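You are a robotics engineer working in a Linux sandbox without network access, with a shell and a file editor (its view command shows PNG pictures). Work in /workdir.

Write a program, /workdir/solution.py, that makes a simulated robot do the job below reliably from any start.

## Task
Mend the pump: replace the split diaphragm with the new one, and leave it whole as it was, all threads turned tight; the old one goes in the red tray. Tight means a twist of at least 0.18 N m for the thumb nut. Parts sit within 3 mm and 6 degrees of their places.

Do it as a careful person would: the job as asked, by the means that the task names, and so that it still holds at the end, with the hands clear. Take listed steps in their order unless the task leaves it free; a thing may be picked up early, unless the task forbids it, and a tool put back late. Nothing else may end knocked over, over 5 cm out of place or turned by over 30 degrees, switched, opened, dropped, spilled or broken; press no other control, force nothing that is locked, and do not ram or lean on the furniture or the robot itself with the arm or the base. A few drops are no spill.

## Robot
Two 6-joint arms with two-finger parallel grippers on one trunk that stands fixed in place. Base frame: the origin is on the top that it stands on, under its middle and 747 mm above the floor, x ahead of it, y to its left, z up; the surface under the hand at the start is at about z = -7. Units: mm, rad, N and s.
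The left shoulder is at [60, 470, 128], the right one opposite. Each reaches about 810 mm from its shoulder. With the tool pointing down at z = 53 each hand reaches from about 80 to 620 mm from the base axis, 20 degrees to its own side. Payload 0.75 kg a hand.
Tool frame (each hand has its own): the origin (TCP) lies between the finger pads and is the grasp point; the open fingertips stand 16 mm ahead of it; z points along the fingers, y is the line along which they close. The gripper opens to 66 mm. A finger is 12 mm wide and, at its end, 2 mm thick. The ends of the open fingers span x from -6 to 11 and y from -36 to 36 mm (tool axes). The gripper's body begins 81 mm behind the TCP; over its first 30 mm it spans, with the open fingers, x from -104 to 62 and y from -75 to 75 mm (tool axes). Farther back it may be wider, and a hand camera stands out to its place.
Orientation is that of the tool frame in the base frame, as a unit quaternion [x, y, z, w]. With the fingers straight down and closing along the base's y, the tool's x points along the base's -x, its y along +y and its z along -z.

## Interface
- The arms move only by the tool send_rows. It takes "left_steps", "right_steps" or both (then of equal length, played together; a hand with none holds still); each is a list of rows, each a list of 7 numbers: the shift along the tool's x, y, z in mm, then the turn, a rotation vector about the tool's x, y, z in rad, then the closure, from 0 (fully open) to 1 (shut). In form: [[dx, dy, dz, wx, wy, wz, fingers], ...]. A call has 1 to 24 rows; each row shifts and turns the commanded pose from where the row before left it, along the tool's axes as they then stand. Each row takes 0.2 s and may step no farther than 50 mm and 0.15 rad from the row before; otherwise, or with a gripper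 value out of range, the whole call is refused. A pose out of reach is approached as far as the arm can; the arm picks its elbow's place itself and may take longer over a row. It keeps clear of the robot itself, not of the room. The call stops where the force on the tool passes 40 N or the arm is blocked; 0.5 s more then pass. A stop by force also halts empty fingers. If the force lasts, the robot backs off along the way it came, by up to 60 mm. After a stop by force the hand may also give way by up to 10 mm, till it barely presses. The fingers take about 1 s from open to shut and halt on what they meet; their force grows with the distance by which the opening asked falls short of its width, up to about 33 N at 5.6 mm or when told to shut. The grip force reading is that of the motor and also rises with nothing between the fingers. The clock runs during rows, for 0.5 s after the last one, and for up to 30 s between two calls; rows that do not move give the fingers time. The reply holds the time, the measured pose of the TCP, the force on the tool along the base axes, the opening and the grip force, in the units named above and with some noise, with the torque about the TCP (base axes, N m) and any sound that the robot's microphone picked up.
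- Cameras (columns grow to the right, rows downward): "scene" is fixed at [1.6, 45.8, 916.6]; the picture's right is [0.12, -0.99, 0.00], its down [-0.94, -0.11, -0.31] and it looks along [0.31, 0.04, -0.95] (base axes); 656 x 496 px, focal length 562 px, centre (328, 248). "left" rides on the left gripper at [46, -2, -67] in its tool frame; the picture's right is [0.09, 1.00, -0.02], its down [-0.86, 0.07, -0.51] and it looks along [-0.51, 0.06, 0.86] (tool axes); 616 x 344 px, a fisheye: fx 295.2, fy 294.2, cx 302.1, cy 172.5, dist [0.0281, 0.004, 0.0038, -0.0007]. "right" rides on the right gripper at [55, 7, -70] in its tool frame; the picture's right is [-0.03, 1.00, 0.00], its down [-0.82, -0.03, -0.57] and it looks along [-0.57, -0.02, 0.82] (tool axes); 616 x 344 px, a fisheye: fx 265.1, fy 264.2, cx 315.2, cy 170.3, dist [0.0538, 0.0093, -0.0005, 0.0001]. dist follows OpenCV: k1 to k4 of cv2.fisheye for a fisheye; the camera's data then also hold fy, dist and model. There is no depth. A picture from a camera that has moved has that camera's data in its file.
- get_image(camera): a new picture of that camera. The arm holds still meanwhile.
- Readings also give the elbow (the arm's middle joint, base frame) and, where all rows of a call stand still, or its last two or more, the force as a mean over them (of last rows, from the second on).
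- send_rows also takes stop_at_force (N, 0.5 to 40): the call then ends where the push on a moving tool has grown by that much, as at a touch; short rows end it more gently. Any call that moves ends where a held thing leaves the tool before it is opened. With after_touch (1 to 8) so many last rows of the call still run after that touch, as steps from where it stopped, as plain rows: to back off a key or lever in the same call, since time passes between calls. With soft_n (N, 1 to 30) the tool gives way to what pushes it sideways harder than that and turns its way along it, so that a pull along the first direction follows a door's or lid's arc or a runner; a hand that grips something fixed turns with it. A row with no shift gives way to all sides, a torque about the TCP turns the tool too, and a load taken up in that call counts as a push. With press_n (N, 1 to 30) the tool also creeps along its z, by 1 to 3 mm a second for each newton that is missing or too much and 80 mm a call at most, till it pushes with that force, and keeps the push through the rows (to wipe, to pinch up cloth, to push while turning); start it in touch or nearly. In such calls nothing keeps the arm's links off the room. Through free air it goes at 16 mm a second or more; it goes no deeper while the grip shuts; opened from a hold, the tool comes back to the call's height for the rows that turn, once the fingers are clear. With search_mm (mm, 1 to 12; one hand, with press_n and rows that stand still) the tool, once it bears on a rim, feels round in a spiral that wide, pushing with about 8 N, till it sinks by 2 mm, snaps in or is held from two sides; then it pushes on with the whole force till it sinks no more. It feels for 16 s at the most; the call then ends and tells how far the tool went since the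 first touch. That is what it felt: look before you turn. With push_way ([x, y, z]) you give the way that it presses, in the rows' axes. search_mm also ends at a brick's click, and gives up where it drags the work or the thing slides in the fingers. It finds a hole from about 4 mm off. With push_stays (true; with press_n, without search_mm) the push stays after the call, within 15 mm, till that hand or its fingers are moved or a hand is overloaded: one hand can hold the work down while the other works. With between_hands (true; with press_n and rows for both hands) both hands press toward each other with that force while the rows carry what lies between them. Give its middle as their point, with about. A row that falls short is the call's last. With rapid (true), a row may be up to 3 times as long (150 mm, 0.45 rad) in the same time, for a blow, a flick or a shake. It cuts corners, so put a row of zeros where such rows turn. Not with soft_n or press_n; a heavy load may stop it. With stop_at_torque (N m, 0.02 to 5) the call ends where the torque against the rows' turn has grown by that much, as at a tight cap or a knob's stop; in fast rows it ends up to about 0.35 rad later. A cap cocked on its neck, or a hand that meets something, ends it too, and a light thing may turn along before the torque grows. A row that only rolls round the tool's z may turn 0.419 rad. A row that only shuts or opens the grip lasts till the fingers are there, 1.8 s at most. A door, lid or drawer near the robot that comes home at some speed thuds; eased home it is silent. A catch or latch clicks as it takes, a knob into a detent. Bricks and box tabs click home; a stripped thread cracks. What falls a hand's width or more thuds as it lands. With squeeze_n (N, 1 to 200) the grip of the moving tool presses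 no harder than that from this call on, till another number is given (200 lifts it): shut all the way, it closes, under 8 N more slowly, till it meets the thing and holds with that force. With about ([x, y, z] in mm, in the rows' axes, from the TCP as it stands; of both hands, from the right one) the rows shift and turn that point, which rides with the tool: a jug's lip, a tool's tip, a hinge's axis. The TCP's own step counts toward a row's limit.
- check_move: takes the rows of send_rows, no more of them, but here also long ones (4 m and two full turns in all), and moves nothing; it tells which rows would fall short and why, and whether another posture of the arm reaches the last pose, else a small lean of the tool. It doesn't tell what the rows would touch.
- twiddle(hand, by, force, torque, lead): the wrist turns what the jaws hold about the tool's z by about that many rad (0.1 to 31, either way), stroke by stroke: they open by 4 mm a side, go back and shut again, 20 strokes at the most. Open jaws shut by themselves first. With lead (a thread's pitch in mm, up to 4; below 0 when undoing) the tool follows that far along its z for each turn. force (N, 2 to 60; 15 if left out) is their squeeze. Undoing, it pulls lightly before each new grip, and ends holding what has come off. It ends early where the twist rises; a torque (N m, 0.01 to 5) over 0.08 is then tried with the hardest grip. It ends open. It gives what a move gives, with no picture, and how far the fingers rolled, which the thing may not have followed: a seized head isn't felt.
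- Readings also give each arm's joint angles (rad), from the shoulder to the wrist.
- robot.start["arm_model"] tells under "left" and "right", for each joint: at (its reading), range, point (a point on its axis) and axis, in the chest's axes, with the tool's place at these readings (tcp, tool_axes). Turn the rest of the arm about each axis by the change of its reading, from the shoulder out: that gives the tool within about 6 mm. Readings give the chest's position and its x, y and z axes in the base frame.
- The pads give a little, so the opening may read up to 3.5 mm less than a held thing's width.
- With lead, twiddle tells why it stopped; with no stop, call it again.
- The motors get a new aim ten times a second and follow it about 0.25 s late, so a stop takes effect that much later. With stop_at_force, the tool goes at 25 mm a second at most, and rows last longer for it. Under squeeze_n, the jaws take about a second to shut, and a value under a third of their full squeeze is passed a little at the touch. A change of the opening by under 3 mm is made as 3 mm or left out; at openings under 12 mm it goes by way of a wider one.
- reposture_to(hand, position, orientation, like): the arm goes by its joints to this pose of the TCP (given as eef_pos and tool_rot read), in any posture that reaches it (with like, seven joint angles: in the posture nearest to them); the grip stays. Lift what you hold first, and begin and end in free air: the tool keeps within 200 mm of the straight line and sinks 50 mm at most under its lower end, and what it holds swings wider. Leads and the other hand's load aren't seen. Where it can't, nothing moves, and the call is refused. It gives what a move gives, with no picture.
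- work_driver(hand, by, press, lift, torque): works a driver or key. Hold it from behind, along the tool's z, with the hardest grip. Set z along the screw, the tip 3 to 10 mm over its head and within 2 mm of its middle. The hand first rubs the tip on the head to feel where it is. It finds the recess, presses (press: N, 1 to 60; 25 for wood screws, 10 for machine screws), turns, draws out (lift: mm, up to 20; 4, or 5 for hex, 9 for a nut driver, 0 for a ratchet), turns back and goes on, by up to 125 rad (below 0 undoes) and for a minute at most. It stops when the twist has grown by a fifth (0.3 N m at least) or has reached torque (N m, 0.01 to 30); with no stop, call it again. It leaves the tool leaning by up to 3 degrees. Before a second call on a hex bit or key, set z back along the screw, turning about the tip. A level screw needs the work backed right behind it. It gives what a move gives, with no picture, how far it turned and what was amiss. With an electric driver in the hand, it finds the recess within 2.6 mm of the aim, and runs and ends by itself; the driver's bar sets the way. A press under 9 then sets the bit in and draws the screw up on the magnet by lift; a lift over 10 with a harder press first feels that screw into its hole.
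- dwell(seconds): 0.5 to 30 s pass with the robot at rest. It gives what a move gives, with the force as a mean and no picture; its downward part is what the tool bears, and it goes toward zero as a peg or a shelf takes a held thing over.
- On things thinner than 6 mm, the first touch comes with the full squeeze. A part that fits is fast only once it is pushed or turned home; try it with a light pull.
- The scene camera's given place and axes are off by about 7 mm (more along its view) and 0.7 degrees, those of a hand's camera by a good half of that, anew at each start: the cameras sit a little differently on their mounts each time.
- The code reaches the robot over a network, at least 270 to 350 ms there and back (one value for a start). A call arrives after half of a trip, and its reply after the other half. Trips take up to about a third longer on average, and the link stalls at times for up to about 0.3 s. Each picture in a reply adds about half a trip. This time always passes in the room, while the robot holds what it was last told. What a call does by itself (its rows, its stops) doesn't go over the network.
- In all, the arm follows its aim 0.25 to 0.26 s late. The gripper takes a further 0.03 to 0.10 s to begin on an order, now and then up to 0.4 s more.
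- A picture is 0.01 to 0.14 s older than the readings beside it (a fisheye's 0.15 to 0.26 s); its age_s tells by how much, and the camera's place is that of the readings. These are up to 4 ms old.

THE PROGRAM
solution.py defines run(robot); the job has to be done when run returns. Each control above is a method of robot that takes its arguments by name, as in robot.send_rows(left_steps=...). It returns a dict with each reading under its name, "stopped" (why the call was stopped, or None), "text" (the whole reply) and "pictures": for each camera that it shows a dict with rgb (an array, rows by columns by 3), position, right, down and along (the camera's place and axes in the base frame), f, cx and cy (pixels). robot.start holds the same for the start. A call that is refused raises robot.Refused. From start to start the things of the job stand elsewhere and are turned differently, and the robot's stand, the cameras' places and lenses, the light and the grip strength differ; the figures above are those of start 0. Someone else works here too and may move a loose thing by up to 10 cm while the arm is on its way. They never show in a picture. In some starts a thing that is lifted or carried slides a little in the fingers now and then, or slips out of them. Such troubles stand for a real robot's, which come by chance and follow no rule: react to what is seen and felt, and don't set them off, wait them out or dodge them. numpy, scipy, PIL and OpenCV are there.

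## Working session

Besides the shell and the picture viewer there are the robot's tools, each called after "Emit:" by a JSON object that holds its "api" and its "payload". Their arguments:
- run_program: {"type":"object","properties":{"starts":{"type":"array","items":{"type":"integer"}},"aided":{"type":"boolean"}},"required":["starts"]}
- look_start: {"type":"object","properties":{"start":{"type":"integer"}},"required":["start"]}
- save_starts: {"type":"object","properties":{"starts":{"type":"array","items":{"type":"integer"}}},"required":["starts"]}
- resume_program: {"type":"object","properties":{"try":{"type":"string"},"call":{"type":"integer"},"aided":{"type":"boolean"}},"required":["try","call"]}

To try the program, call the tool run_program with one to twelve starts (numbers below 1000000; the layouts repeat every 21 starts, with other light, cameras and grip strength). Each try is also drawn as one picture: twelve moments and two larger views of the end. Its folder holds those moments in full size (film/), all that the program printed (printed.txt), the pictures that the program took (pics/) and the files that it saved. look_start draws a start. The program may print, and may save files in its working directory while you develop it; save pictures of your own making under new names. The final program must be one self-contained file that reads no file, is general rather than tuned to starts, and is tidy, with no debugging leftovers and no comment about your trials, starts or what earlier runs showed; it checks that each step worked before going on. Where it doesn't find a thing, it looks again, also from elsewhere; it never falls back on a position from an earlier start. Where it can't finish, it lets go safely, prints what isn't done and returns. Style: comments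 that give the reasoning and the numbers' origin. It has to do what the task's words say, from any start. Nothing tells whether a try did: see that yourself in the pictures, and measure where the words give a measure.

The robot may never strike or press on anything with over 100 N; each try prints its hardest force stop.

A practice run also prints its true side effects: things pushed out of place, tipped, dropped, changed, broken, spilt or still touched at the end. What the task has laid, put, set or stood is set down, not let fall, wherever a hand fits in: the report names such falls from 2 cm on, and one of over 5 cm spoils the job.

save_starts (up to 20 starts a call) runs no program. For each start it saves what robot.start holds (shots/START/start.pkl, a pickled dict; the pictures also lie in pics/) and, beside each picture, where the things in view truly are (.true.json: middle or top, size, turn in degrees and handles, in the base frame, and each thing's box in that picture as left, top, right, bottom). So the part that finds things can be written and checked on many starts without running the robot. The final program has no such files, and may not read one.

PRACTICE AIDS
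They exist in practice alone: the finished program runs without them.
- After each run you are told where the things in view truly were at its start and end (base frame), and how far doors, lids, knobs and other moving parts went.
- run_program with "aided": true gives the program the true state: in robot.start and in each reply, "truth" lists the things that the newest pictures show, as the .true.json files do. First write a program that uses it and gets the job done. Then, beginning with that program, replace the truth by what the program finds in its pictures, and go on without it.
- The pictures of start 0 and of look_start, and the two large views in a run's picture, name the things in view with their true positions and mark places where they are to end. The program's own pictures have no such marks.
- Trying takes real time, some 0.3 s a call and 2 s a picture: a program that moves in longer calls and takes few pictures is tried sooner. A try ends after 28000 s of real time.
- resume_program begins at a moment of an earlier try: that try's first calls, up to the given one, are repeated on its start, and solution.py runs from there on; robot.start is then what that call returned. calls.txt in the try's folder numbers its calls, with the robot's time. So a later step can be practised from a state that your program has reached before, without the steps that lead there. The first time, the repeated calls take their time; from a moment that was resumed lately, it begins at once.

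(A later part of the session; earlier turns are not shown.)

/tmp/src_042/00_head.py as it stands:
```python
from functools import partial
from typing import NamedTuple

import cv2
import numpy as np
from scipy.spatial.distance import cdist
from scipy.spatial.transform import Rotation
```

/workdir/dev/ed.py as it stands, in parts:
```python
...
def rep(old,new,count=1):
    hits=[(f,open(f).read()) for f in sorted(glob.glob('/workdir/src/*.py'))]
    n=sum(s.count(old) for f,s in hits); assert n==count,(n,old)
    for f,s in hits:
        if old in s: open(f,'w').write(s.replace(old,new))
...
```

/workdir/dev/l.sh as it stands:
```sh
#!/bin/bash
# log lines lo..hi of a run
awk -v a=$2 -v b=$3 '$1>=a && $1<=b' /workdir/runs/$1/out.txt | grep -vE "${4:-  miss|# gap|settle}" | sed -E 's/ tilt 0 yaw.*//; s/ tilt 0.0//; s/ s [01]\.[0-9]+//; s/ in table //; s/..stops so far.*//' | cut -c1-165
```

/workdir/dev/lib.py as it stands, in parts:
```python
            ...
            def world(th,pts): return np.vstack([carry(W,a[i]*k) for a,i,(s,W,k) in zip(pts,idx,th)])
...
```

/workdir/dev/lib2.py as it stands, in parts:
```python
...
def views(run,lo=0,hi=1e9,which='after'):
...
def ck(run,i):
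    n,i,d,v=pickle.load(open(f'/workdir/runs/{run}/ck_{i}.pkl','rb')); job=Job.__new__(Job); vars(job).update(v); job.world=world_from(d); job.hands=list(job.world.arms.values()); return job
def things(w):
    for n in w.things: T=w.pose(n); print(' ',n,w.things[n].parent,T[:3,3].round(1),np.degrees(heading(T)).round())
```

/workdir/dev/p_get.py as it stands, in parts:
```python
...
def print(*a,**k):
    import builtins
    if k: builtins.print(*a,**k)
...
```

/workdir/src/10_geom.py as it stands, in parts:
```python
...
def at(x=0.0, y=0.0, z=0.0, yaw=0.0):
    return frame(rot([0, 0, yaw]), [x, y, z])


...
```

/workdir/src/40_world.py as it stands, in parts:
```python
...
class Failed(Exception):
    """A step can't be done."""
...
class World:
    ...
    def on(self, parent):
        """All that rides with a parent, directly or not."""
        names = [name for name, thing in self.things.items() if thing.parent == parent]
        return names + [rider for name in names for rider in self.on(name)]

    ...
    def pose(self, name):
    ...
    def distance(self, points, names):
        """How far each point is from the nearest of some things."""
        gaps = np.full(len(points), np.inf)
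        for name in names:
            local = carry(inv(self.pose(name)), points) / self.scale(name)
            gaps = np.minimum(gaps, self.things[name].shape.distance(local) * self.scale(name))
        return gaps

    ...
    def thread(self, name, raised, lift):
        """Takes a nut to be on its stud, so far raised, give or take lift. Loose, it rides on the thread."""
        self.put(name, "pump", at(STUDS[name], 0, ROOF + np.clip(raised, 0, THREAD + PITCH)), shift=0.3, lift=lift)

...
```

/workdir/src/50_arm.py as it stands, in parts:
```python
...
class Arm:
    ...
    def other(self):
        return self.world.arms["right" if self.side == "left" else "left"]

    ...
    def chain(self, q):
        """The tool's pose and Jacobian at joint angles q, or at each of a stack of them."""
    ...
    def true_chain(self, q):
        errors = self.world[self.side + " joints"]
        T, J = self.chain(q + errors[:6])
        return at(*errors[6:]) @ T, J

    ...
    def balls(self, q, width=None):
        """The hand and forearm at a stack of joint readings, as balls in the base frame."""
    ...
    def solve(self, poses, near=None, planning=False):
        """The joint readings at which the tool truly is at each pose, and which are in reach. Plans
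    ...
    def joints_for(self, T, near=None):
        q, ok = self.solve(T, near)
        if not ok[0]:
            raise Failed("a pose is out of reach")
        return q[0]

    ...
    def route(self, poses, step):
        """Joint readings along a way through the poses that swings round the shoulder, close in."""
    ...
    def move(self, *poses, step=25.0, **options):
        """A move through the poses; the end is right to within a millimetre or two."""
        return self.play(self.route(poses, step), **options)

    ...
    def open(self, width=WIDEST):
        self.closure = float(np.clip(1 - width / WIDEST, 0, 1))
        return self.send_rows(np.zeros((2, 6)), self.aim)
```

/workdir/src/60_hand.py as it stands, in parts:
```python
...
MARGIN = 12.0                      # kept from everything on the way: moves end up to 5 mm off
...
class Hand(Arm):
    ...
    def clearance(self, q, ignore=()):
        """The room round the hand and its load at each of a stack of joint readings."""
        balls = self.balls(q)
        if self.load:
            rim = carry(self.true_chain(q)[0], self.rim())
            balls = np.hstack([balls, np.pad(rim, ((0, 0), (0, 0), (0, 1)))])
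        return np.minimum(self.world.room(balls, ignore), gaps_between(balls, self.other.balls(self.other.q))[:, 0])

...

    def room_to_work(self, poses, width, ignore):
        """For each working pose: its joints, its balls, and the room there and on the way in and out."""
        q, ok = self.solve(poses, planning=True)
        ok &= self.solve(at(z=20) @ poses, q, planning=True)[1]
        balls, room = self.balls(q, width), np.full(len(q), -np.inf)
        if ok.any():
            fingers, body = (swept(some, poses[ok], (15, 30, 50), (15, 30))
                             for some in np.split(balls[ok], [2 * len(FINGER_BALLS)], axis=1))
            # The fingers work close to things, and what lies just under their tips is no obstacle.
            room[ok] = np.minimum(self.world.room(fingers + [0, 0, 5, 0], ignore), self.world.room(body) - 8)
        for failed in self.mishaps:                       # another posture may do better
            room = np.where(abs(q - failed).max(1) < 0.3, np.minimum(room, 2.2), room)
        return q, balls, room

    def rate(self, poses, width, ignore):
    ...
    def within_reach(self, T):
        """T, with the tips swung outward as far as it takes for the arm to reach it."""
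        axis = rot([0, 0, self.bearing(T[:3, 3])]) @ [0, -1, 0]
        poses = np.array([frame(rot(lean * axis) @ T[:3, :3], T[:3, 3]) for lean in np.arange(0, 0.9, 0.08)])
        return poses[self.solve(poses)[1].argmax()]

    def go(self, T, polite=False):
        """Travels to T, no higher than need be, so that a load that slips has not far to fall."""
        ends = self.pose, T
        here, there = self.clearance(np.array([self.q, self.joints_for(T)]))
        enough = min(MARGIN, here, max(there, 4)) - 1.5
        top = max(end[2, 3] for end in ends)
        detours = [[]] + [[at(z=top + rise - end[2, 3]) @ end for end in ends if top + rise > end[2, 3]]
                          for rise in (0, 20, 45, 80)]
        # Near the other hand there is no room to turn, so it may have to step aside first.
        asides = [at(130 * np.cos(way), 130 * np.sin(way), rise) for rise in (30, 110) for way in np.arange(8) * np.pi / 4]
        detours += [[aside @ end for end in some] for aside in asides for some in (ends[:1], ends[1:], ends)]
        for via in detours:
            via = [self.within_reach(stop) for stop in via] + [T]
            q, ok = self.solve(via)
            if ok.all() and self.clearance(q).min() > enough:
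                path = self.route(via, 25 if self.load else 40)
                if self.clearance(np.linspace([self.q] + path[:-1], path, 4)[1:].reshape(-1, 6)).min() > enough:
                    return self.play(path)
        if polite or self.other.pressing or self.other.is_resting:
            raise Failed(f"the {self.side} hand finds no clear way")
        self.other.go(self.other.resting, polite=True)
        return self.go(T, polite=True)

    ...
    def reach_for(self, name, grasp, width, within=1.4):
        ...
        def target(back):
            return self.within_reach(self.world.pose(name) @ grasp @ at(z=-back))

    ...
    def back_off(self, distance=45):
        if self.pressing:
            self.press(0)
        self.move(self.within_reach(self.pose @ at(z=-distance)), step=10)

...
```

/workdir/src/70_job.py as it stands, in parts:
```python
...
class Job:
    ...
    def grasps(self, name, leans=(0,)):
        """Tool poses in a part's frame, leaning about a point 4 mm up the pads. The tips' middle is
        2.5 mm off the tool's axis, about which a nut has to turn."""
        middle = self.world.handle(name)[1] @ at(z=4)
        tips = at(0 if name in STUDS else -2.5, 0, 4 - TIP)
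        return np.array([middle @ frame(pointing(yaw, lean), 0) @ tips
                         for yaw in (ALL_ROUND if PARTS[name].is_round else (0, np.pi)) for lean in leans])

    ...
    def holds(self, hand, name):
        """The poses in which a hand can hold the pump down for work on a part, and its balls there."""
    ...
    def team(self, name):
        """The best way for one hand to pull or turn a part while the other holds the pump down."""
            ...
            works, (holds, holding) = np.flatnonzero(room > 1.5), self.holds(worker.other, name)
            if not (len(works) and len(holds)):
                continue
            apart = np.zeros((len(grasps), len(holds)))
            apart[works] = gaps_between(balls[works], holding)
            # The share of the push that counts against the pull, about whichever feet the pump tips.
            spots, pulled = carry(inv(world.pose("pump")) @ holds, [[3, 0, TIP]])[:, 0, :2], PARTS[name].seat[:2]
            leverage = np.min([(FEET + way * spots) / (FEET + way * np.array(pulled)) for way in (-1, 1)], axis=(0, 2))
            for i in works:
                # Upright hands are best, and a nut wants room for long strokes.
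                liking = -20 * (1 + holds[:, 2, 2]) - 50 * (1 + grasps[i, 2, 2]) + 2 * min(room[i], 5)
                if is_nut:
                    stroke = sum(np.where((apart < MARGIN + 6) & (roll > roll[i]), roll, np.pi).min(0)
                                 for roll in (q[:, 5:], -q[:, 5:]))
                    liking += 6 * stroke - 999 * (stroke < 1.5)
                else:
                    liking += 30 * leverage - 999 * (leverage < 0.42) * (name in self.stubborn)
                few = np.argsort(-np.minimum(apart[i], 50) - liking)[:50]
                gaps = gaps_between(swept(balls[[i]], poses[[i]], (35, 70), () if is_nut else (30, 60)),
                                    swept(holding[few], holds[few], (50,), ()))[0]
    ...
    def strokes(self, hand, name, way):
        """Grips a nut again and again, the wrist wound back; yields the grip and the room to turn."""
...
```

```bash
cd /workdir && cat > /tmp/t.py <<'E'
exec(open('/workdir/dev/lib2.py').read())
V=views('065_start659',602,603); w=list(V.values())[-1].w
job=ck('065_start659',14); job.world=w; job.hands=list(w.arms.values())
things(w)
L,R=job.hands
w.thread('near nut',10.9,1)
L.q=L.joints_for(L.resting); L.read=L.chain(L.q)[0]
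worker,grasp,hold=job.team('near nut')
R.width=0
T=R.within_reach(w.pose('pump')@at(z=5)@hold@at(z=-70))
print(T, R.solve(T), R.q)
print('hold', w.pose('pump')@hold, R.solve(w.pose('pump')@hold))
print(R.clearance(np.array([R.q,R.joints_for(T)])))
path=R.route([T],40)
for q in path:
    b=R.balls(q)
    print(R.true_chain(q)[0][:3,3],q,R.clearance(q[None]),{n:round(float((w.distance(b[0,:,:3],[n])-b[0,:,3]).min())) for n in ('stand','leaflet','wall','pump')})
E
python3 /tmp/t.py; grep -n "STAND\|^WALL\|^LEAFLET" -A2 src/30_parts.py
```

```text
  stand table [ 0.   0.  -6.8] 0.0
  leaflet table [368.  148.   -6.8] -96.0
  tray table [228.    4.   -6.8] -126.0
  old diaphragm table [234.5   4.8  -2.3] -109.0
  new diaphragm pump [189.6 138.1  13.7] -149.0
  lever pump [189.6 138.1  25. ] -149.0
  keeper pump [218.3 155.7  32.4] -149.0
  cover pump [181.8 133.6   4.4] -148.0
  pump table [182.4 133.7  -6.8] -149.0
  near nut pump [236.8 167.2  56.6] -148.0
  far nut table [185.9 264.5  -6.7] -60.0
  wall table [552.    0.   -6.8] -2.0
[[ -0.31  -0.85   0.42 108.09]
 [ -0.84   0.45   0.31  72.99]
 [ -0.45  -0.26  -0.85 129.89]
 [  0.     0.     0.     1.  ]] (array([[ 1.65,  0.51,  1.3 , -0.57,  1.12,  0.74]]), array([ True])) [-0.49 -0.46  1.99 -0.02  1.6   0.05]
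hold [[ -0.31  -0.85   0.42 137.77]
 [ -0.84   0.45   0.31  94.38]
 [ -0.45  -0.26  -0.85  65.21]
 [  0.     0.     0.     1.  ]] (array([[ 1.59,  0.64,  1.28, -0.6 ,  0.99,  0.76]]), array([ True]))
[152.47   1.99]
[ 299.75 -525.43  234.17] [-0.2  -0.4   1.97 -0.06  1.56  0.26] [118.44] {'stand': 167, 'leaflet': 401, 'wall': 118, 'pump': 617}
[ 324.76 -471.91  227.65] [ 0.05 -0.34  1.94 -0.1   1.52  0.43] [93.92] {'stand': 175, 'leaflet': 339, 'wall': 94, 'pump': 571}
[ 338.68 -418.2   221.13] [ 0.27 -0.27  1.9  -0.14  1.5   0.56] [82.02] {'stand': 184, 'leaflet': 283, 'wall': 82, 'pump': 523}
[ 343.71 -366.07  214.61] [ 0.45 -0.2   1.86 -0.18  1.48  0.66] [80.5] {'stand': 196, 'leaflet': 232, 'wall': 80, 'pump': 475}
[ 341.71 -316.46  208.1 ] [ 0.62 -0.13  1.82 -0.21  1.46  0.74] [87.43] {'stand': 209, 'leaflet': 191, 'wall': 87, 'pump': 429}
[ 334.23 -269.81  201.58] [ 0.76 -0.06  1.77 -0.25  1.45  0.8 ] [101.21] {'stand': 222, 'leaflet': 162, 'wall': 101, 'pump': 384}
[ 322.48 -226.24  195.06] [ 0.89  0.    1.72 -0.28  1.44  0.85] [120.5] {'stand': 228, 'leaflet': 124, 'wall': 121, 'pump': 341}
[ 307.45 -185.7   188.55] [ 1.    0.06  1.67 -0.32  1.43  0.88] [102.97] {'stand': 225, 'leaflet': 103, 'wall': 144, 'pump': 300}
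[ 289.88 -148.05  182.03] [ 1.11  0.13  1.62 -0.35  1.41  0.89] [106.17] {'stand': 221, 'leaflet': 106, 'wall': 171, 'pump': 261}
[ 270.37 -113.1   175.51] [ 1.2   0.18  1.57 -0.38  1.4   0.9 ] [126.08] {'stand': 185, 'leaflet': 126, 'wall': 201, 'pump': 226}
[249.38 -80.64 168.99] [ 1.29  0.24  1.52 -0.42  1.38  0.9 ] [138.96] {'stand': 151, 'leaflet': 142, 'wall': 233, 'pump': 196}
[227.28 -50.45 162.48] [ 1.37  0.29  1.48 -0.45  1.35  0.89] [119.54] {'stand': 120, 'leaflet': 158, 'wall': 267, 'pump': 170}
[204.35 -22.34 155.96] [ 1.44  0.34  1.43 -0.48  1.32  0.87] [90.43] {'stand': 90, 'leaflet': 177, 'wall': 301, 'pump': 151}
[180.81   3.89 149.44] [ 1.5   0.39  1.39 -0.51  1.28  0.85] [64.81] {'stand': 65, 'leaflet': 197, 'wall': 335, 'pump': 129}
[156.84  28.42 142.92] [ 1.55  0.43  1.36 -0.53  1.24  0.82] [44.07] {'stand': 44, 'leaflet': 217, 'wall': 360, 'pump': 99}
[132.56  51.4  136.41] [ 1.6   0.47  1.33 -0.56  1.18  0.78] [24.31] {'stand': 24, 'leaflet': 237, 'wall': 382, 'pump': 75}
[108.09  72.99 129.89] [ 1.65  0.51  1.3  -0.57  1.12  0.74] [1.99] {'stand': 2, 'leaflet': 259, 'wall': 404, 'pump': 61}
30:LEAFLET = Shape([box(-215, 215, 0.53 * z, 195, 0, z + 30, "cream") for z in range(0, 270, 30)])
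31-# Its dark drawings: how far to the right of its middle, and how far up the sheet.
32-DRAWINGS = [(-180, 79), (-152, 75), (-124, 71), (-75, 59), (-30, 54), (20, 81), (48, 77), (76, 73),
--
34:WALL = Shape([box(0, 999, -999, 999, 0, 1999, "iron")])
35-# The robot's pole, which leans back, and each arm's base plate and shoulder, in the base frame.
36:STAND = Shape([disc(0, 0, 52, 0, 60, "iron"), disc(0, 0, 38, 0, 115, "iron")]
37-              + [disc(15 - 0.3 * z, 0, 32, z, z + 100, "iron") for z in range(100, 600, 100)]
38-              + [solid for y in (-470, 470) for solid in (box(-150, 165, y - 105, y + 105, 0, 15, "iron"),
```

```bash
cd /workdir && bash dev/l.sh 065_start659 296 345 " see " | cut -c1-220 | head -70
```

```text
296 666.5s r go<reach_for 24 [281.4 -82.4 143.8] F [-3.2 -9.4 -1.5] Mz -0.13 w 0.0   
297 670.6s r go<reach_for 16 [148.   96.1  92.9] F [ 0.6 -4.4  0.9] Mz -0.06 w 0.0   
297       miss [  0.7  -3.1 -16.3] dq [  3.4  24.9  10.8 -16.4   2.7   9.8] bias [-2.  -5.  -6.5  9.9 -1.6 -5.9] q [1.58, 0.66, 1.16, -0.58, 1.14, -2.41]
299 673.3s r move<reach_for 6 [169.  112.4  63.9] F [ -0.6 -10.8  -0.4] Mz -0.01 w 0.0   
299       miss [-0.6 -1.1 -4.7] dq [ 2.4  4.6  8.  -7.3 -3.9 -0.5] bias [ -3.5  -7.7 -11.3  15.2   0.7  -5.6] q [1.54, 0.74, 1.11, -0.58, 1.07, -2.42]
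301 675.9s r move<reach_for 6 [179.7 120.7  47.8] F [-0.4  1.5  1.7] Mz -0.15 w 0.0   
301       miss [ 0.3  1.2 -2.2] dq [  0.3  10.  -11.1  -1.7   4.4   1.3] bias [ -3.7 -13.8  -4.6  16.2  -1.9  -6.3] q [1.52, 0.79, 1.07, -0.58, 1.04, -2.42]
301 # gap [-0.4 -1.2  2.2]
302 677.7s r move<hold_for 5 [180.  119.8  47.3] F [ 1.8  5.3 -0.5] Mz 0.02 w 0.0   
302       miss [0.7 0.4 3.3] dq [ 0.4 -5.7  2.2 -7.1 -1.4  2.6] bias [ -3.7 -13.8  -4.6  16.2  -1.9  -6.3] q [1.52, 0.78, 1.09, -0.59, 1.03, -2.41]
303 679.6s r press<hold_for 5 [180.6 119.1  47.1] F [ 1.1 13.  16.2] Mz 0.25 w 0.0   
304 681.6s l open<reach_for 2 [259.7 578.4 224.4] F [5.6 1.9 2.5] Mz 0.02 w 31.0 hold 18.4  
305 685.5s l go<reach_for 15 [267.5 160.3 105.1] F [-4.3  3.8 -1.3] Mz 0.05 w 31.0 hold 17.9  
305       miss [-1.2  2.4 -5.9] dq [  6.3   4.7   9.  -18.8  -8.3   7.7] bias [-3.8  7.2 -5.4 11.3  5.  -4.6] q [0.71, 0.28, 1.72, 0.51, 1.46, 0.97]
307 688.1s l move<reach_for 6 [245.1 150.9  67.8] F [ 3.  -2.1  2.2] Mz -0.16 w 31.0 hold 18.4  
307       miss [ 0.   1.6 -2.2] dq [ 1.3  2.6  1.7 -9.8 -1.3 -0.2] bias [-4.6  5.6 -6.4 17.2  5.8 -4.5] q [0.76, 0.3, 1.82, 0.56, 1.32, 0.94]
309 690.7s l move<reach_for 6 [234.7 145.7  50. ] F [ 2.3 -1.4  1.3] Mz -0.08 w 31.0 hold 17.9  
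309       miss [ 0.3  0.7 -1.3] dq [ 0.5  1.7  0.5 -4.9 -2.   3.4] bias [-4.8  4.6 -6.7 20.1  7.  -6.5] q [0.79, 0.32, 1.87, 0.58, 1.25, 0.93]
309 # gap [-0.3 -0.7  1.3]
310 692.4s l open<pinch 2 [235.  145.4  49.9] F [ 2.9 -2.5  2.4] Mz -0.23 w 13.9 hold 18.0  
311 694.6s l move<lift 7 [233.5 146.3  51.9] F [ -2.   -3.2 -17.5] Mz 0.23 w 13.9 hold 19.1  
311       miss [ -1.5   0.9 -12.1] dq [  4.7  25.6   7.1  -4.5 -16.9   1.2] bias [-4.8  4.6 -6.7 20.1  7.  -6.5] q [0.79, 0.32, 1.86, 0.57, 1.26, 0.96]
312 696.4s r press<lift 5 [178.3 117.6  46.4] F [-0.5  6.4  3.1] Mz -0.14 w 0.0  stopped in row 5 (right hand): the force on the tool passed its limit at 40 N (the r
312 # FAILED the right hand has run into something or lost its grip
313 697.8s l open<free_hands 2 [232.7 146.4  55.8] F [-2.8  2.4  2. ] Mz -0.04 w 29.9   
314 700.3s l move<back_off 8 [262.7 158.5 103.6] F [-2.5  1.5 -5.4] Mz 0.12 w 29.9   
314       miss [ 0.8  1.2 -3.5] dq [-3.5  4.3  6.5 -0.6 -7.9 -2.9] bias [ 2.1  7.4 -3.9  0.4  4.7  1.7] q [0.72, 0.27, 1.74, 0.53, 1.44, 0.99]
315 702.7s r move<back_off 8 [151.8 100.5 102.3] F [ 0.7  7.5 -1.4] Mz 0.13 w 0.0   
315       miss [ 0.7 -0.7  4.9] dq [ -1.7 -11.2   3.8   1.8  -0.    1.6] bias [ 1.  16.7 -2.3 -1.1  0.  -0.9] q [1.57, 0.64, 1.16, -0.59, 1.11, -2.4]
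316 708.4s r go<rest 24 [ 342.1 -232.2  176.7] F [6.6 8.  1.3] Mz 0.04 w 0.0   
317 712.8s r go<rest 18 [ 262.3 -581.7  222.8] F [ 5.2 -3.1  2. ] Mz -0.03 w 0.0   
317       miss [ 2.1 -1.5 -7.2] dq [-17.4  34.   -1.7  17.9   4.3 -22.3] bias [ 11.5  -3.3  -1.3 -11.8  -2.6  12.5] q [-0.5, -0.4, 2.0, -0.03, 1.61, 0.06]
318 714.5s l open<looks_at 2 [262.8 158.5 103.8] F [-1.2  0.6 -3.1] Mz 0.12 w 65.9   
319 717.8s l go<views 12 [218.5 143.  138.8] F [ 4.1 -7.2  1.4] Mz 0.03 w 65.9   
319       miss [ 0.3 -1.7  5.1] dq [  7.5  -8.8  -6.2 -12.2   0.7  10.9] bias [-4.5 15.3  3.7  7.3 -0.4 -6.5] q [1.14, 0.01, 1.87, -0.04, 1.2, 0.86]
321 722.0s l go<views 14 [224.2 134.  135.7] F [-0.6  1.3  0.2] Mz -0.01 w 65.9   
321       miss [0.5 0.5 2.1] dq [ 0.2 -4.  -1.9 -3.9  3.9  5.9] bias [ -4.6  17.7   4.9   9.6  -2.7 -10.1] q [1.13, 0.14, 1.71, -0.03, 1.37, 2.42]
323 724.9s l go<views 7 [249.   92.1 129.3] F [-4.1  7.2 -1.6] Mz 0.02 w 65.9   
323       miss [ 0.3 -1.1  1.3] dq [ 0.6  1.  -7.7  0.2  2.6 -2.9] bias [-5.  17.1  9.5  9.5 -4.3 -8.3] q [1.08, 0.65, 1.03, 0.04, 2.02, 2.35]
324 # search 0.21 [216.2 178.4] -256.6
324 # search 0.2 [192.2 252.4] -80.6
324 # on pins keeper 0.91 [-45.6  -0.5  42.5]
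324 # team keeper left 41.94 25.96 0 0.55 0.55 [ 0.  -0.  39.2]
324 # team keeper left 41.94 25.96 0 0.55 0.55 [ 0.   0.  39.2]
325 740.8s l go<rest 21 [258.2 579.1 224.3] F [5.1 2.9 4.2] Mz -0.03 w 65.9   
325       miss [-1.5 -0.9 -5.3] dq [-32.8   6.1  14.9  38.2  -1.1 -29.3] bias [ 14.7  13.4   0.5 -10.5  -3.6   9.2] q [-0.54, -0.4, 1.99, 0.09, 1.59, -0.03]
326 742.1s r open<reach_for 2 [ 262.3 -581.6  222.8] F [ 5.6 -3.2  1.6] Mz 0.01 w 0.0   
327 747.8s r go<reach_for 24 [292.7 -99.2 148.5] F [-3.1 -9.  -1.2] Mz -0.17 w 0.0   
328 752.3s r go<reach_for 18 [151.1  98.4  96.4] F [0.7 3.5 1.9] Mz -0.15 w 0.0   
328       miss [  3.9  -1.6 -13. ] dq [ -0.6  24.1   3.8 -22.4   2.1   7.9] bias [ 0.4 -4.5 -2.3 13.4 -1.2 -4.8] q [1.57, 0.66, 1.14, -0.59, 1.14, -2.42]
330 754.9s r move<reach_for 6 [168.9 112.4  63.5] F [-0.2 -6.6 -0.7] Mz 0.02 w 0.0   
330       miss [ 0.6 -0.9 -5.2] dq [ 1.  12.6 -6.1 -4.5  9.6  2.6] bias [ -0.2 -12.    1.4  16.1  -7.   -6.3] q [1.54, 0.74, 1.11, -0.58, 1.07, -2.42]
332 757.3s r move<reach_for 5 [177.3 119.   47.5] F [-0.2 -2.   0.9] Mz -0.12 w 0.0   
332       miss [-0.8 -0.5 -2.5] dq [ 2.5  2.7  4.5 -6.4 -2.3  7.6] bias [ -1.7 -13.7  -1.3  19.9  -5.6 -10.9] q [1.52, 0.78, 1.09, -0.58, 1.03, -2.42]
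332 # gap [0.7 0.5 2.5]
333 759.7s r home_in<settle 8 [180.6 118.7  49.3] F [-0.4 -4.3  0.1] Mz 0.08 w 0.0   
333       miss [ 2.5 -0.9 -0.8] dq [-5.1  0.1  1.7  2.5 -1.3 -4.4] bias [  0.3 -13.7  -2.   18.9  -5.1  -9.1] q [1.51, 0.78, 1.09, -0.57, 1.03, -2.43]
333 # gap [-2.5  0.9  0.8]
334 762.2s r home_in<settle 8 [179.6 120.3  48.3] F [ 0.6  0.5 -0.4] Mz -0.03 w 0.0   
334       miss [ 1.5  0.7 -1.7] dq [-2.3  8.2 -9.8  0.7  4.2 -2.4] bias [  1.2 -17.    2.   18.7  -6.8  -8.2] q [1.51, 0.79, 1.08, -0.57, 1.04, -2.43]
334 # gap [-1.6 -0.6  1.7]
334 # gap [-1.6 -0.6  1.7]
335 764.0s r move<hold_for 5 [178.8 120.   46.5] F [-0.9  8.6  8.4] Mz -0.11 w 0.0   
335       miss [0.7 0.5 2.5] dq [ 1.  -2.4 -0.9 -8.6  1.2 -1.1] bias [  1.2 -17.    2.   18.7  -6.8  -8.2] q [1.52, 0.78, 1.1, -0.59, 1.02, -2.42]
336 765.9s r press<hold_for 5 [179.1 119.1  46.2] F [ 0.6  8.8 17.1] Mz 0.0 w 0.0   
337 767.7s l open<reach_for 2 [258.3 578.9 224.4] F [4.4 2.1 1.2] Mz 0.0 w 30.9 hold 16.2  
338 773.4s l go<reach_for 24 [293.2 235.1 132.7] F [-5.8  4.1 -1.4] Mz -0.14 w 30.9 hold 17.9  
339 775.9s l go<reach_for 8 [253.3 170.9 108.2] F [-6.3  5.  -2. ] Mz 0.02 w 30.9 hold 18.3  
339       miss [-3.1  3.2 -6.7] dq [  8.1   0.6  17.3 -17.9 -13.    2.3] bias [ -4.9   9.7 -10.4  10.8   7.8  -1.4] q [0.7, 0.14, 1.9, 0.57, 1.29, -1.97]
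341 778.5s l move<reach_for 6 [236.7 154.6  71.3] F [0.4 0.8 1.2] Mz -0.1 w 30.9 hold 17.7  
```

```bash
cd /workdir && grep -n "pop\|snap" runs/065_start659/out.txt | cut -c1-220 | head -20; cat dev/ed.py; cat dev/dryall.sh
```

```text
674:312 696.4s r press<lift 5 [178.3 117.6  46.4] F [-0.5  6.4  3.1] Mz -0.14 w 0.0  stopped in row 5 (right hand): the force on the tool passed its limit at 40 N (the readings are from after the stop); the commanded pos
753:347 793.4s l move<lift 10 [231.3 145.5  95.6] F [ 0.9 -0.3 -2.8] Mz -0.01 w 13.8 hold 21.1  ['heard: pop']
758:350 798.3s r move<back_off 8 [147.1  99.6  95.2] F [ 0.6 10.1 -0.9] Mz 0.01 w 0.0   ['heard: snap']
852:402 924.6s l move<lift 7 [196.7 137.8  51. ] F [-0.7  2.1 -3.4] Mz 0.02 w 4.3 hold 16.2  ['heard: pop']
945:446 1015.1s l press<pushed_home 5 [189.4 132.6  41.1] F [ 1.3 -7.  18.7] Mz -0.08 w 4.3   ['heard: snap']
1071:510 1138.8s l press<pushed_home 5 [219.7 153.9  61.3] F [ 2.3 -7.1 27.1] Mz -0.02 w 0.0   ['heard: snap']
import glob
def rep(old,new,count=1):
    hits=[(f,open(f).read()) for f in sorted(glob.glob('/workdir/src/*.py'))]
    n=sum(s.count(old) for f,s in hits); assert n==count,(n,old)
    for f,s in hits:
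        if old in s: open(f,'w').write(s.replace(old,new))
def between(a,b,new):
    "replace from a up to (not including) b"
    hits=[(f,open(f).read()) for f in sorted(glob.glob('/workdir/src/*.py')) if a in open(f).read()]
    assert len(hits)==1 and hits[0][1].count(a)==1,(len(hits),a); f,s=hits[0]; i=s.index(a); j=s.index(b,i+1) if b else len(s)
    open(f,'w').write(s[:i]+new+s[j:])
cd /workdir/dev; export OMP_NUM_THREADS=1 OPENBLAS_NUM_THREADS=1; (timeout 570 python3 dry.py "list($1)[::2]" $2 > /tmp/d0 2>&1 & timeout 570 python3 dry.py "list($1)[1::2]" $2 > /tmp/d1 2>&1; wait); cat /tmp/d0 /tmp/d1
```

```bash
cd /workdir && sed -n 674p runs/065_start659/out.txt | cut -c200-; bash dev/l.sh 065_start659 343 352 "miss" | cut -c1-220; grep -c "" runs/065_start659/out.txt; grep -n "hold 1\|team" runs/065_start659/out.txt | grep team
```

```text
the commanded pose is now the measured one ['heard: pop', 'stopped in row 5 (right hand): the force on the tool passed its limit at 40 N (the readings are from after the stop); the commanded pose is now the measured one']
343 785.0s l move<reach_for 6 [228.8 146.7  53.8] F [1.5 0.1 1.8] Mz -0.02 w 30.9 hold 18.7  
343 # gap [-1.2 -0.5  0.7]
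344 786.4s l open<pinch 2 [228.8 146.2  53.9] F [ 3.6 -2.8  1.3] Mz -0.18 w 14.6 hold 17.4  
345 788.7s l move<lift 7 [227.6 147.3  56.9] F [  1.4  -3.4 -15. ] Mz 0.19 w 14.2 hold 17.1  
346 790.5s r press<lift 5 [178.6 118.7  46.1] F [ 1.5 22.1 22.8] Mz 0.0 w 0.0   
347 793.4s l move<lift 10 [231.3 145.5  95.6] F [ 0.9 -0.3 -2.8] Mz -0.01 w 13.8 hold 21.1  ['heard: pop']
348    see keeper 0.27 |u| 1.2 at [228.  141.8  74.9] yaw -140.9 tilt 1.9 in left [ 6.1 -0.  20.3] 
348    see keeper 0.95 |u| 2.0 at [226.7 141.   79.2] yaw -140.8 tilt 2.8 in left [ 2.6  0.  17.3] 
349 795.8s r press<back_off 5 [175.2 117.1  45.1] F [0.  2.5 3. ] Mz 0.02 w 0.0   
350 798.3s r move<back_off 8 [147.1  99.6  95.2] F [ 0.6 10.1 -0.9] Mz 0.01 w 0.0   ['heard: snap']
352 804.9s l go<set_down 24 [137.4 235.9 119.1] F [ 0.6 -6.3  1.3] Mz 0.12 w 13.8   
1385
53:24 # team far nut left 41.5 26.42 2.09 0.0 0.8 [-56.  -0.  69.]
54:24 # team near nut left 53.68 23.07 3.93 0.0 0.55 [56.  0. 69.]
55:24 # team keeper left 41.94 30.24 0 0.55 0.55 [-0.   0.  39.2]
56:24 # team old diaphragm right 32.55 18.14 0 0.55 0.55 [-30.8 -11.2  11.2]
192:73 # team near nut left 53.65 23.04 3.93 0.0 0.55 [55.9  0.  69. ]
193:73 # team near nut left 53.65 23.04 3.93 0.0 0.55 [55.9  0.  69. ]
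431:178 # team far nut left 43.07 31.51 2.36 0.0 0.8 [-52.3  11.2  56.9]
432:178 # team far nut left 43.07 31.51 2.36 0.0 0.8 [-52.3  11.2  56.9]
643:293 # team keeper left 41.94 31.17 0 0.55 0.55 [-0.   0.  39.2]
644:293 # team keeper left 41.94 31.17 0 0.55 0.55 [-0.   0.  39.2]
710:324 # team keeper left 41.94 25.96 0 0.55 0.55 [ 0.  -0.  39.2]
711:324 # team keeper left 41.94 25.96 0 0.55 0.55 [ 0.   0.  39.2]
818:384 # team old diaphragm left 31.67 27.07 0 0.55 0.55 [40.2  0.  45.7]
819:384 # team old diaphragm left 31.67 27.07 0 0.55 0.55 [40.2  0.  45.7]
1240:585 # team near nut left 55.61 32.95 3.93 0.0 0.55 [52.4 11.2 57.1]
1241:585 # team near nut left 55.61 32.95 3.93 0.0 0.55 [52.4 11.2 57.1]
1269:594 # team near nut left 55.61 30.12 3.93 0.0 0.55 [52.4 11.2 57. ]
1270:594 # team near nut left 55.61 30.12 3.93 0.0 0.55 [52.4 11.2 57. ]
1297:602 # team near nut left 55.61 29.5 3.93 0.0 0.55 [52.4 11.2 57. ]
1298:602 # team near nut left 55.61 29.5 3.93 0.0 0.55 [52.4 11.2 57. ]
1325:610 # team near nut left 55.61 31.89 3.93 0.0 0.55 [52.4 11.2 57. ]
1326:610 # team near nut left 55.61 31.89 3.93 0.0 0.55 [52.4 11.2 57. ]
1353:618 # team near nut left 55.61 29.96 3.93 0.0 0.55 [52.4 11.2 57.1]
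1354:618 # team near nut left 55.61 29.96 3.93 0.0 0.55 [52.4 11.2 57.1]
```

```bash
cd /workdir && cat > /tmp/e.py <<'E'
exec(open('dev/ed.py').read())
rep('''    def go(self, T, polite=False):''','''    def drawn_back(self, T, distance):
        """T drawn back along the fingers; with something behind the hand, only as far as was planned for."""
        back = self.within_reach(T @ at(z=-distance))
        if distance > 50 and self.world.room(self.balls(self.solve(back)[0]), ["pump"] + self.world.on("pump"))[0] < MARGIN:
            return self.drawn_back(T, 50)
        return back

    def go(self, T, polite=False):''')
rep("return self.within_reach(self.world.pose(name) @ grasp @ at(z=-back))","return self.drawn_back(self.world.pose(name) @ grasp, back)")
rep("self.move(self.within_reach(self.pose @ at(z=-distance)), step=10)","self.move(self.drawn_back(self.pose, distance), step=10)")
rep('''            raise Failed(f"the {self.side} hand finds no clear way")''','''            self.mishaps += (self.joints_for(T),)
            raise Failed(f"the {self.side} hand finds no clear way")''')
E
python3 /tmp/e.py; cat >> /tmp/t.py <<'E'
T=R.drawn_back(w.pose('pump')@at(z=5)@hold,70)
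print(R.clearance(np.array([R.q,R.joints_for(T)])))
R.play=lambda path:print('plays',len(path),R.clearance(np.array(path)).round())
R.go(T)
for name in ('near nut','far nut'):
  for h in (L,R):
    poses,balls=job.holds(h,name)
    room=h.room_to_work(poses,0,())[2] if len(poses) else []
    print(name,h.side,np.histogram(room,[2,2.5,3,3.5,4,4.5,5,6,99])[0])
E
python3 /tmp/t.py | tail -8
```

```text
[132.56  51.4  136.41] [ 1.6   0.47  1.33 -0.56  1.18  0.78] [24.31] {'stand': 24, 'leaflet': 237, 'wall': 382, 'pump': 75}
[108.09  72.99 129.89] [ 1.65  0.51  1.3  -0.57  1.12  0.74] [1.99] {'stand': 2, 'leaflet': 259, 'wall': 404, 'pump': 61}
[152.47  10.83]
plays 18 [120.  95.  82.  79.  83.  94. 110. 104.  95. 105. 127. 124. 116.  91.  69.  51.  29.  11.]
near nut left [ 41 216  77 263  55   0   0   0]
near nut right [ 18 117  36 154  33   0   0   0]
far nut left [23 42 18 46  5  0  0  0]
far nut right [18 31 12  0  0  0  0  0]
```

```bash
cd /workdir && cat > /tmp/e.py <<'E'
exec(open('dev/ed.py').read())
rep('''        for failed in self.mishaps:                       # another posture may do better
            room = np.where(abs(q - failed).max(1) < 0.3, np.minimum(room, 2.2), room)
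        return q, balls, room
''','''        return q, balls, np.where(self.went_wrong_at(q), np.minimum(room, 2.2), room)
''')
rep('''    def room_to_work(self, poses''','''    def went_wrong_at(self, q):
        """Which of a stack of postures are like one that has failed in this step; another may do better."""
        return np.any([abs(q - failed).max(1) < 0.3 for failed in self.mishaps], axis=0)

    def room_to_work(self, poses''')
rep('''            for i in works:
                # Upright hands are best, and a nut wants room for long strokes.
                liking = -20 * (1 + holds[:, 2, 2]) - 50 * (1 + grasps[i, 2, 2]) + 2 * min(room[i], 5)
''','''            unsteady = 20 * (1 + holds[:, 2, 2]) + 6 * worker.other.went_wrong_at(worker.other.solve(holds)[0])
            for i in works:
                # Upright hands are best, and a nut wants room for long strokes.
                liking = 2 * min(room[i], 5) - 50 * (1 + grasps[i, 2, 2]) - unsteady
''')
E
python3 /tmp/e.py; python3 /tmp/t.py | tail -6; cat src/00_head.py src/45_search.py; bash dev/l.sh 065_start642 383 392 " see " | cut -c1-200
```

```text
[152.47  10.83]
plays 18 [120.  95.  82.  79.  83.  94. 110. 104.  95. 105. 127. 124. 116.  91.  69.  51.  29.  11.]
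near nut left [ 41 216  77 263  55   0   0   0]
near nut right [ 18 117  36 154  33   0   0   0]
far nut left [23 42 18 46  5  0  0  0]
far nut right [18 31 12  0  0  0  0  0]
from functools import partial
from typing import NamedTuple

import cv2
import numpy as np
from scipy.ndimage import gaussian_filter
from scipy.spatial.distance import cdist
from scipy.spatial.transform import Rotation


# ---------------------------------------------------------------- finding things by their colours

CELL = 2.0                                                  # mm, of maps of the table


def grid(low, high):
    return np.stack(np.meshgrid(*(np.arange(a, b, CELL) for a, b in zip(low, high)), indexing="ij"), -1)


GROUND = grid((-184, -420), (620, 660))                     # all that the hands can reach


def tint_of(rgb):
    """Brightness and colour relative to the table's."""
    return np.log((rgb + DARK) / (np.array(PAINT["table"]) + DARK)) @ OPPONENT.T


class Plan:
    """A picture laid out as a map of the table, less what the arms and known things hide."""

    def __init__(self, world, picture, ignore=()):
        self.world, self.picture, self.view = world, picture, inv(world.camera(picture))
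        uv = np.stack(np.meshgrid(*(np.arange(1.5, n, 4) for n in picture.size)), -1)
        pixels = uv.reshape(-1, 2)
        rays = picture.rays(pixels)
        depth = trace([world.in_view(picture, name) for name in world.things if name not in ignore], rays)[0]
        depth = np.minimum(depth, 3000) * (picture.inside(pixels) & ~world.hidden_by_arms(picture)(pixels, 2000 * rays))
        self.depth = cv2.resize(depth.reshape(uv.shape[:2]).astype(np.float32), tuple(picture.size),
                                interpolation=cv2.INTER_NEAREST)
        self.rgb = cv2.GaussianBlur(picture.rgb, (0, 0), 0.8)
        self.light = self.find_light(GROUND[::4, ::4])

    def find_light(self, places):
        """A map of how bare table looks. Most of the ground between the arms is that, and the light
        changes only slowly from place to place, so what departs from its surroundings is left out."""
        colours, seen = self.flat(self.rgb + 1, places)
        between = seen & (places[..., 0] < 450) & (abs(places[..., 1] - 80) < 420)
        some = colours[between] if between.any() else colours.reshape(-1, 3)
        light = typical = np.median(some[some.sum(1) >= np.percentile(some.sum(1), 25)], 0)
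        for _ in range(6):
            off = (tint_of(colours) - tint_of(light)) / [0.35, 0.12, 0.12]
            weight = seen * np.exp(-(off ** 2).sum(2))
            sums = cv2.GaussianBlur(np.dstack([weight[..., None] * colours, weight]), (0, 0), 5)
            light = (sums[..., :3] + 0.02 * typical) / (sums[..., 3:] + 0.02)
        return cv2.resize(np.float32(light), GROUND.shape[1::-1])

    def tint(self, places, height=0.0):
        """How places so high over the table differ from bare table, and whether the camera sees them."""
        colours, seen = self.flat(self.rgb, places, height)
        return tint_of(colours * PAINT["table"] / sample(self.light, (places - GROUND[0, 0])[..., ::-1] / CELL)), seen

    def flat(self, image, places, height=0.0):
        """An image's values at places so high over the table, and whether the camera sees them."""
        X = carry(self.view, np.dstack([places, np.full(places.shape[:2], self.world.table + height)]))
        uv = np.clip(self.picture.project(X), -9, 999)
        return sample(image, uv), sample(self.depth, uv) > np.linalg.norm(X, axis=2) + 12

    def evidence(self, mark, places):
        """Two maps: how much each place looks like a mark's paint, and how little like its surroundings."""
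        tint, seen = self.tint(places, mark[6])
        wanted = tint_of(COLOURS[int(mark[7])])
        weights = np.array([0.5 if np.hypot(*wanted[1:]) > 0.3 else 1.0, 1, 1])   # a colour outlasts glare
        along = np.maximum(tint * weights @ unit(wanted * weights), 0)
        purity = along / (np.linalg.norm(tint * weights, axis=2) + 1e-6)
        like = np.minimum(along / np.linalg.norm(wanted * weights) / 0.8, 1) * purity ** 4
        gaudy = np.clip(np.linalg.norm(tint[..., 1:], axis=2) - 0.6, 0, 0.5)       # dark folds of a cloth
        return like * seen, np.where(seen, np.maximum(like, gaudy), 0.5), seen

    def filled(self, mark, T):
        """The shares of a mark at T that are seen to have its paint, and seen not to."""
        inside = grid(-0.8 * np.array(mark[3:5]), 0.8 * np.array(mark[3:5]))
        like, _, seen = self.evidence(mark, inside @ T[:2, :2].T + T[:2, 3])
        return (like > 0.5).mean(), (seen & (like <= 0.5)).mean()

    def search(self, marks, headings, centre, radius, least, skip):
        """The likeliest poses for a thing: each mark's paint inside it, and none in a ring round it."""
        cells = int(max(np.hypot(abs(m[1]) + m[3], abs(m[2]) + m[4]) + 45 for m in marks) / CELL)
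        places = grid(*np.clip([np.add(centre, way * (radius + CELL * cells)) for way in (-1, 1)],
                               GROUND[0, 0], GROUND[-1, -1]))
        around = CELL * np.mgrid[-cells:cells + 1, -cells:cells + 1, :1].reshape(3, -1).T
        scores = np.zeros((len(headings),) + places.shape[:2], np.float32)
        for mark in marks:
            like, unlike, _ = np.float32(self.evidence(mark, places))
            side = 3 + 0.5 * (mark[6] - mark[5])             # seen at a slant, its side shows too
            for score, yaw in zip(scores, headings):
                out = Shape([[*mark[:5], -999, 999, 0, 0]]).distance(carry(at(yaw=-yaw), around))
                for image, area in ((like, out < 0), (-unlike, (out > side) & (out < side + 6))):
                    score += cv2.filter2D(image, -1, area.reshape(2 * cells + 1, -1) / area.sum()) / len(marks)
        # At the map's rim any dark patch that it cuts off looks like a small thing.
        best = np.pad(scores.max(0)[12:-12, 12:-12], 12) * (np.linalg.norm(places - centre, axis=2) < radius)
        for T in skip:
            best[np.linalg.norm(places - T[:2, 3], axis=2) < 20] = 0
        for _ in range(3):
            cell = np.unravel_index(best.argmax(), best.shape)
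            if best[cell] < least:
                return
            yaw = headings[scores[:, cell[0], cell[1]].argmax()]
            log("search", best[cell], places[cell], np.degrees(yaw))  #DEV
            yield at(*places[cell], 0, yaw)
            best[np.linalg.norm(places - places[cell], axis=2) < 25] = 0

    def leaflet(self):
        """Where the leaflet stands: its drawings are darker than the paper 36 mm above and below them."""
        places, green = GROUND[::4, ::4], np.log(self.rgb[..., 1] + DARK)
        yaws = np.arange(-0.6, 0.6, 0.05) - np.pi / 2        # it faces the robot
        scores = np.zeros((len(yaws),) + places.shape[:2])
        for score, yaw in zip(scores, yaws):
            sheet = rot([0, 0, yaw]) @ rot([np.radians(62), 0, 0])
            for across, up in DRAWINGS:
                points = [sheet @ [across, up + more, 0] for more in (0, 36, -36)]
                (ink, above, below), seen = zip(*(self.flat(green, places + point[:2], point[2]) for point in points))
                darker = np.minimum(above, below) - ink - abs(above - below) / 2
                score += np.all(seen, 0) * np.clip(darker, -0.25, 0.5)
        i, *cell = np.unravel_index(gaussian_filter(scores, 1).argmax(), scores.shape)
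        return at(*places[tuple(cell)], 0, yaws[i])

    def far_edge(self):
        """Where the wall rises: along the longest straight end of bare table, or else beyond the map."""
        cluttered, seen = self.cluttered()
        ends = np.pad(GROUND[1:-7][(seen & ~cluttered)[:-8] & cluttered[1:-7] & cluttered[8:]], ((0, 0), (0, 1)))
        lines = [at(x, yaw=yaw) for x in range(500, 700, 4) for yaw in np.arange(-0.3, 0.3, 0.02)]
        lengths = [CELL * (abs(carry(inv(T), ends)[:, 0]) < 4).sum() for T in lines]
        return lines[np.argmax(lengths)] if max(lengths) > 120 else at(GROUND[-1, 0, 0])

    def cluttered(self):
        """Where the ground is seen not to be bare table, and where it is seen at all."""
        tint, seen = self.tint(GROUND)
        return seen & ((np.linalg.norm(tint[..., 1:], axis=2) > 0.22) | (tint[..., 0] < -0.7)), seen

383 841.9s r go<rest 24 [ 352.6 -337.8  202. ] F [8.9 3.8 1.7] Mz -0.02 w 66.0   
384 846.3s r go<rest 18 [ 260.  -579.3  233.8] F [ 4.6 -2.8  1.5] Mz 0.04 w 66.0   
384       miss [-0.   0.8  3.6] dq [ -8.7  -9.6  -5.1  13.    1.9 -11.5] bias [-1.3  4.1  1.3  6.7 -3.5  2. ] q [-0.52, -0.43, 1.98, -0.01, 1.6, -0.09]
385 848.9s l go<set_down 9 [226.5 -78.1 122. ] F [-1.9 14.4 -2.9] Mz -0.06 w 5.1   
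385       miss [ 0.6 -2.5  8.9] dq [ -0.   22.8 -73.9  -4.7  36.2 -19.6] bias [  0.   -3.7  20.    2.8 -20.   11.8] q [1.46, 0.96, 0.46, -0.53, 1.73, -1.5]
387 852.6s l move<set_down 11 [228.1 -80.3  46.5] F [ 1.3 -1.8  2. ] Mz 0.05 w 5.1   
387       miss [ 0.9 -5.  11.7] dq [ -1.5 -11.5 -18.7   3.3  -1.1   2.5] bias [  0.9   3.2  31.2   0.9 -19.3  10.3] q [1.45, 0.94, 0.75, -0.52, 1.48, -1.35]
388 854.5s l sink<touch_down 5 [228.6 -81.3  44.8] F [-2.6 20.2  0. ] Mz -0.13 w 5.1   
388       miss [ 0.8 -2.4  7.3] dq [ -0.1  -6.  -12.3  -2.2   3.5  -5. ] bias [  0.9   3.2  31.2   0.9 -19.3  10.3] q [1.45, 0.95, 0.73, -0.52, 1.49, -1.35]
388 # FAILED the old diaphragm does not come down on the table
389 856.0s l move<draw_clear 3 [228.9 -83.3  58. ] F [-0.1 -1.8 -1.2] Mz -0.02 w 5.1   
389       miss [ 0.3 -2.1  6.2] dq [  0.   -5.3 -10.7  -0.2   2.2   1.3] bias [  0.9   6.4  37.6   1.  -20.7   9.5] q [1.45, 0.94, 0.71, -0.52, 1.5, -1.36]
391 862.5s l go<set_down 24 [134.6  63.8  77.7] F [  3.5 -12.8  -0.6] Mz -0.06 w 5.1   
392 865.0s l go<set_down 8 [121.9  82.9  58.7] F [-0.6  1.2  1.6] Mz 0.05 w 5.1   
392       miss [-0.1  2.4  0.6] dq [ -1.  -14.2  19.2  -1.5 -13.8  12.1] bias [  1.5  14.9  26.1   1.9 -12.4   2.2] q [1.24, 0.5, 1.52, 0.39, 1.53, 0.7]
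```

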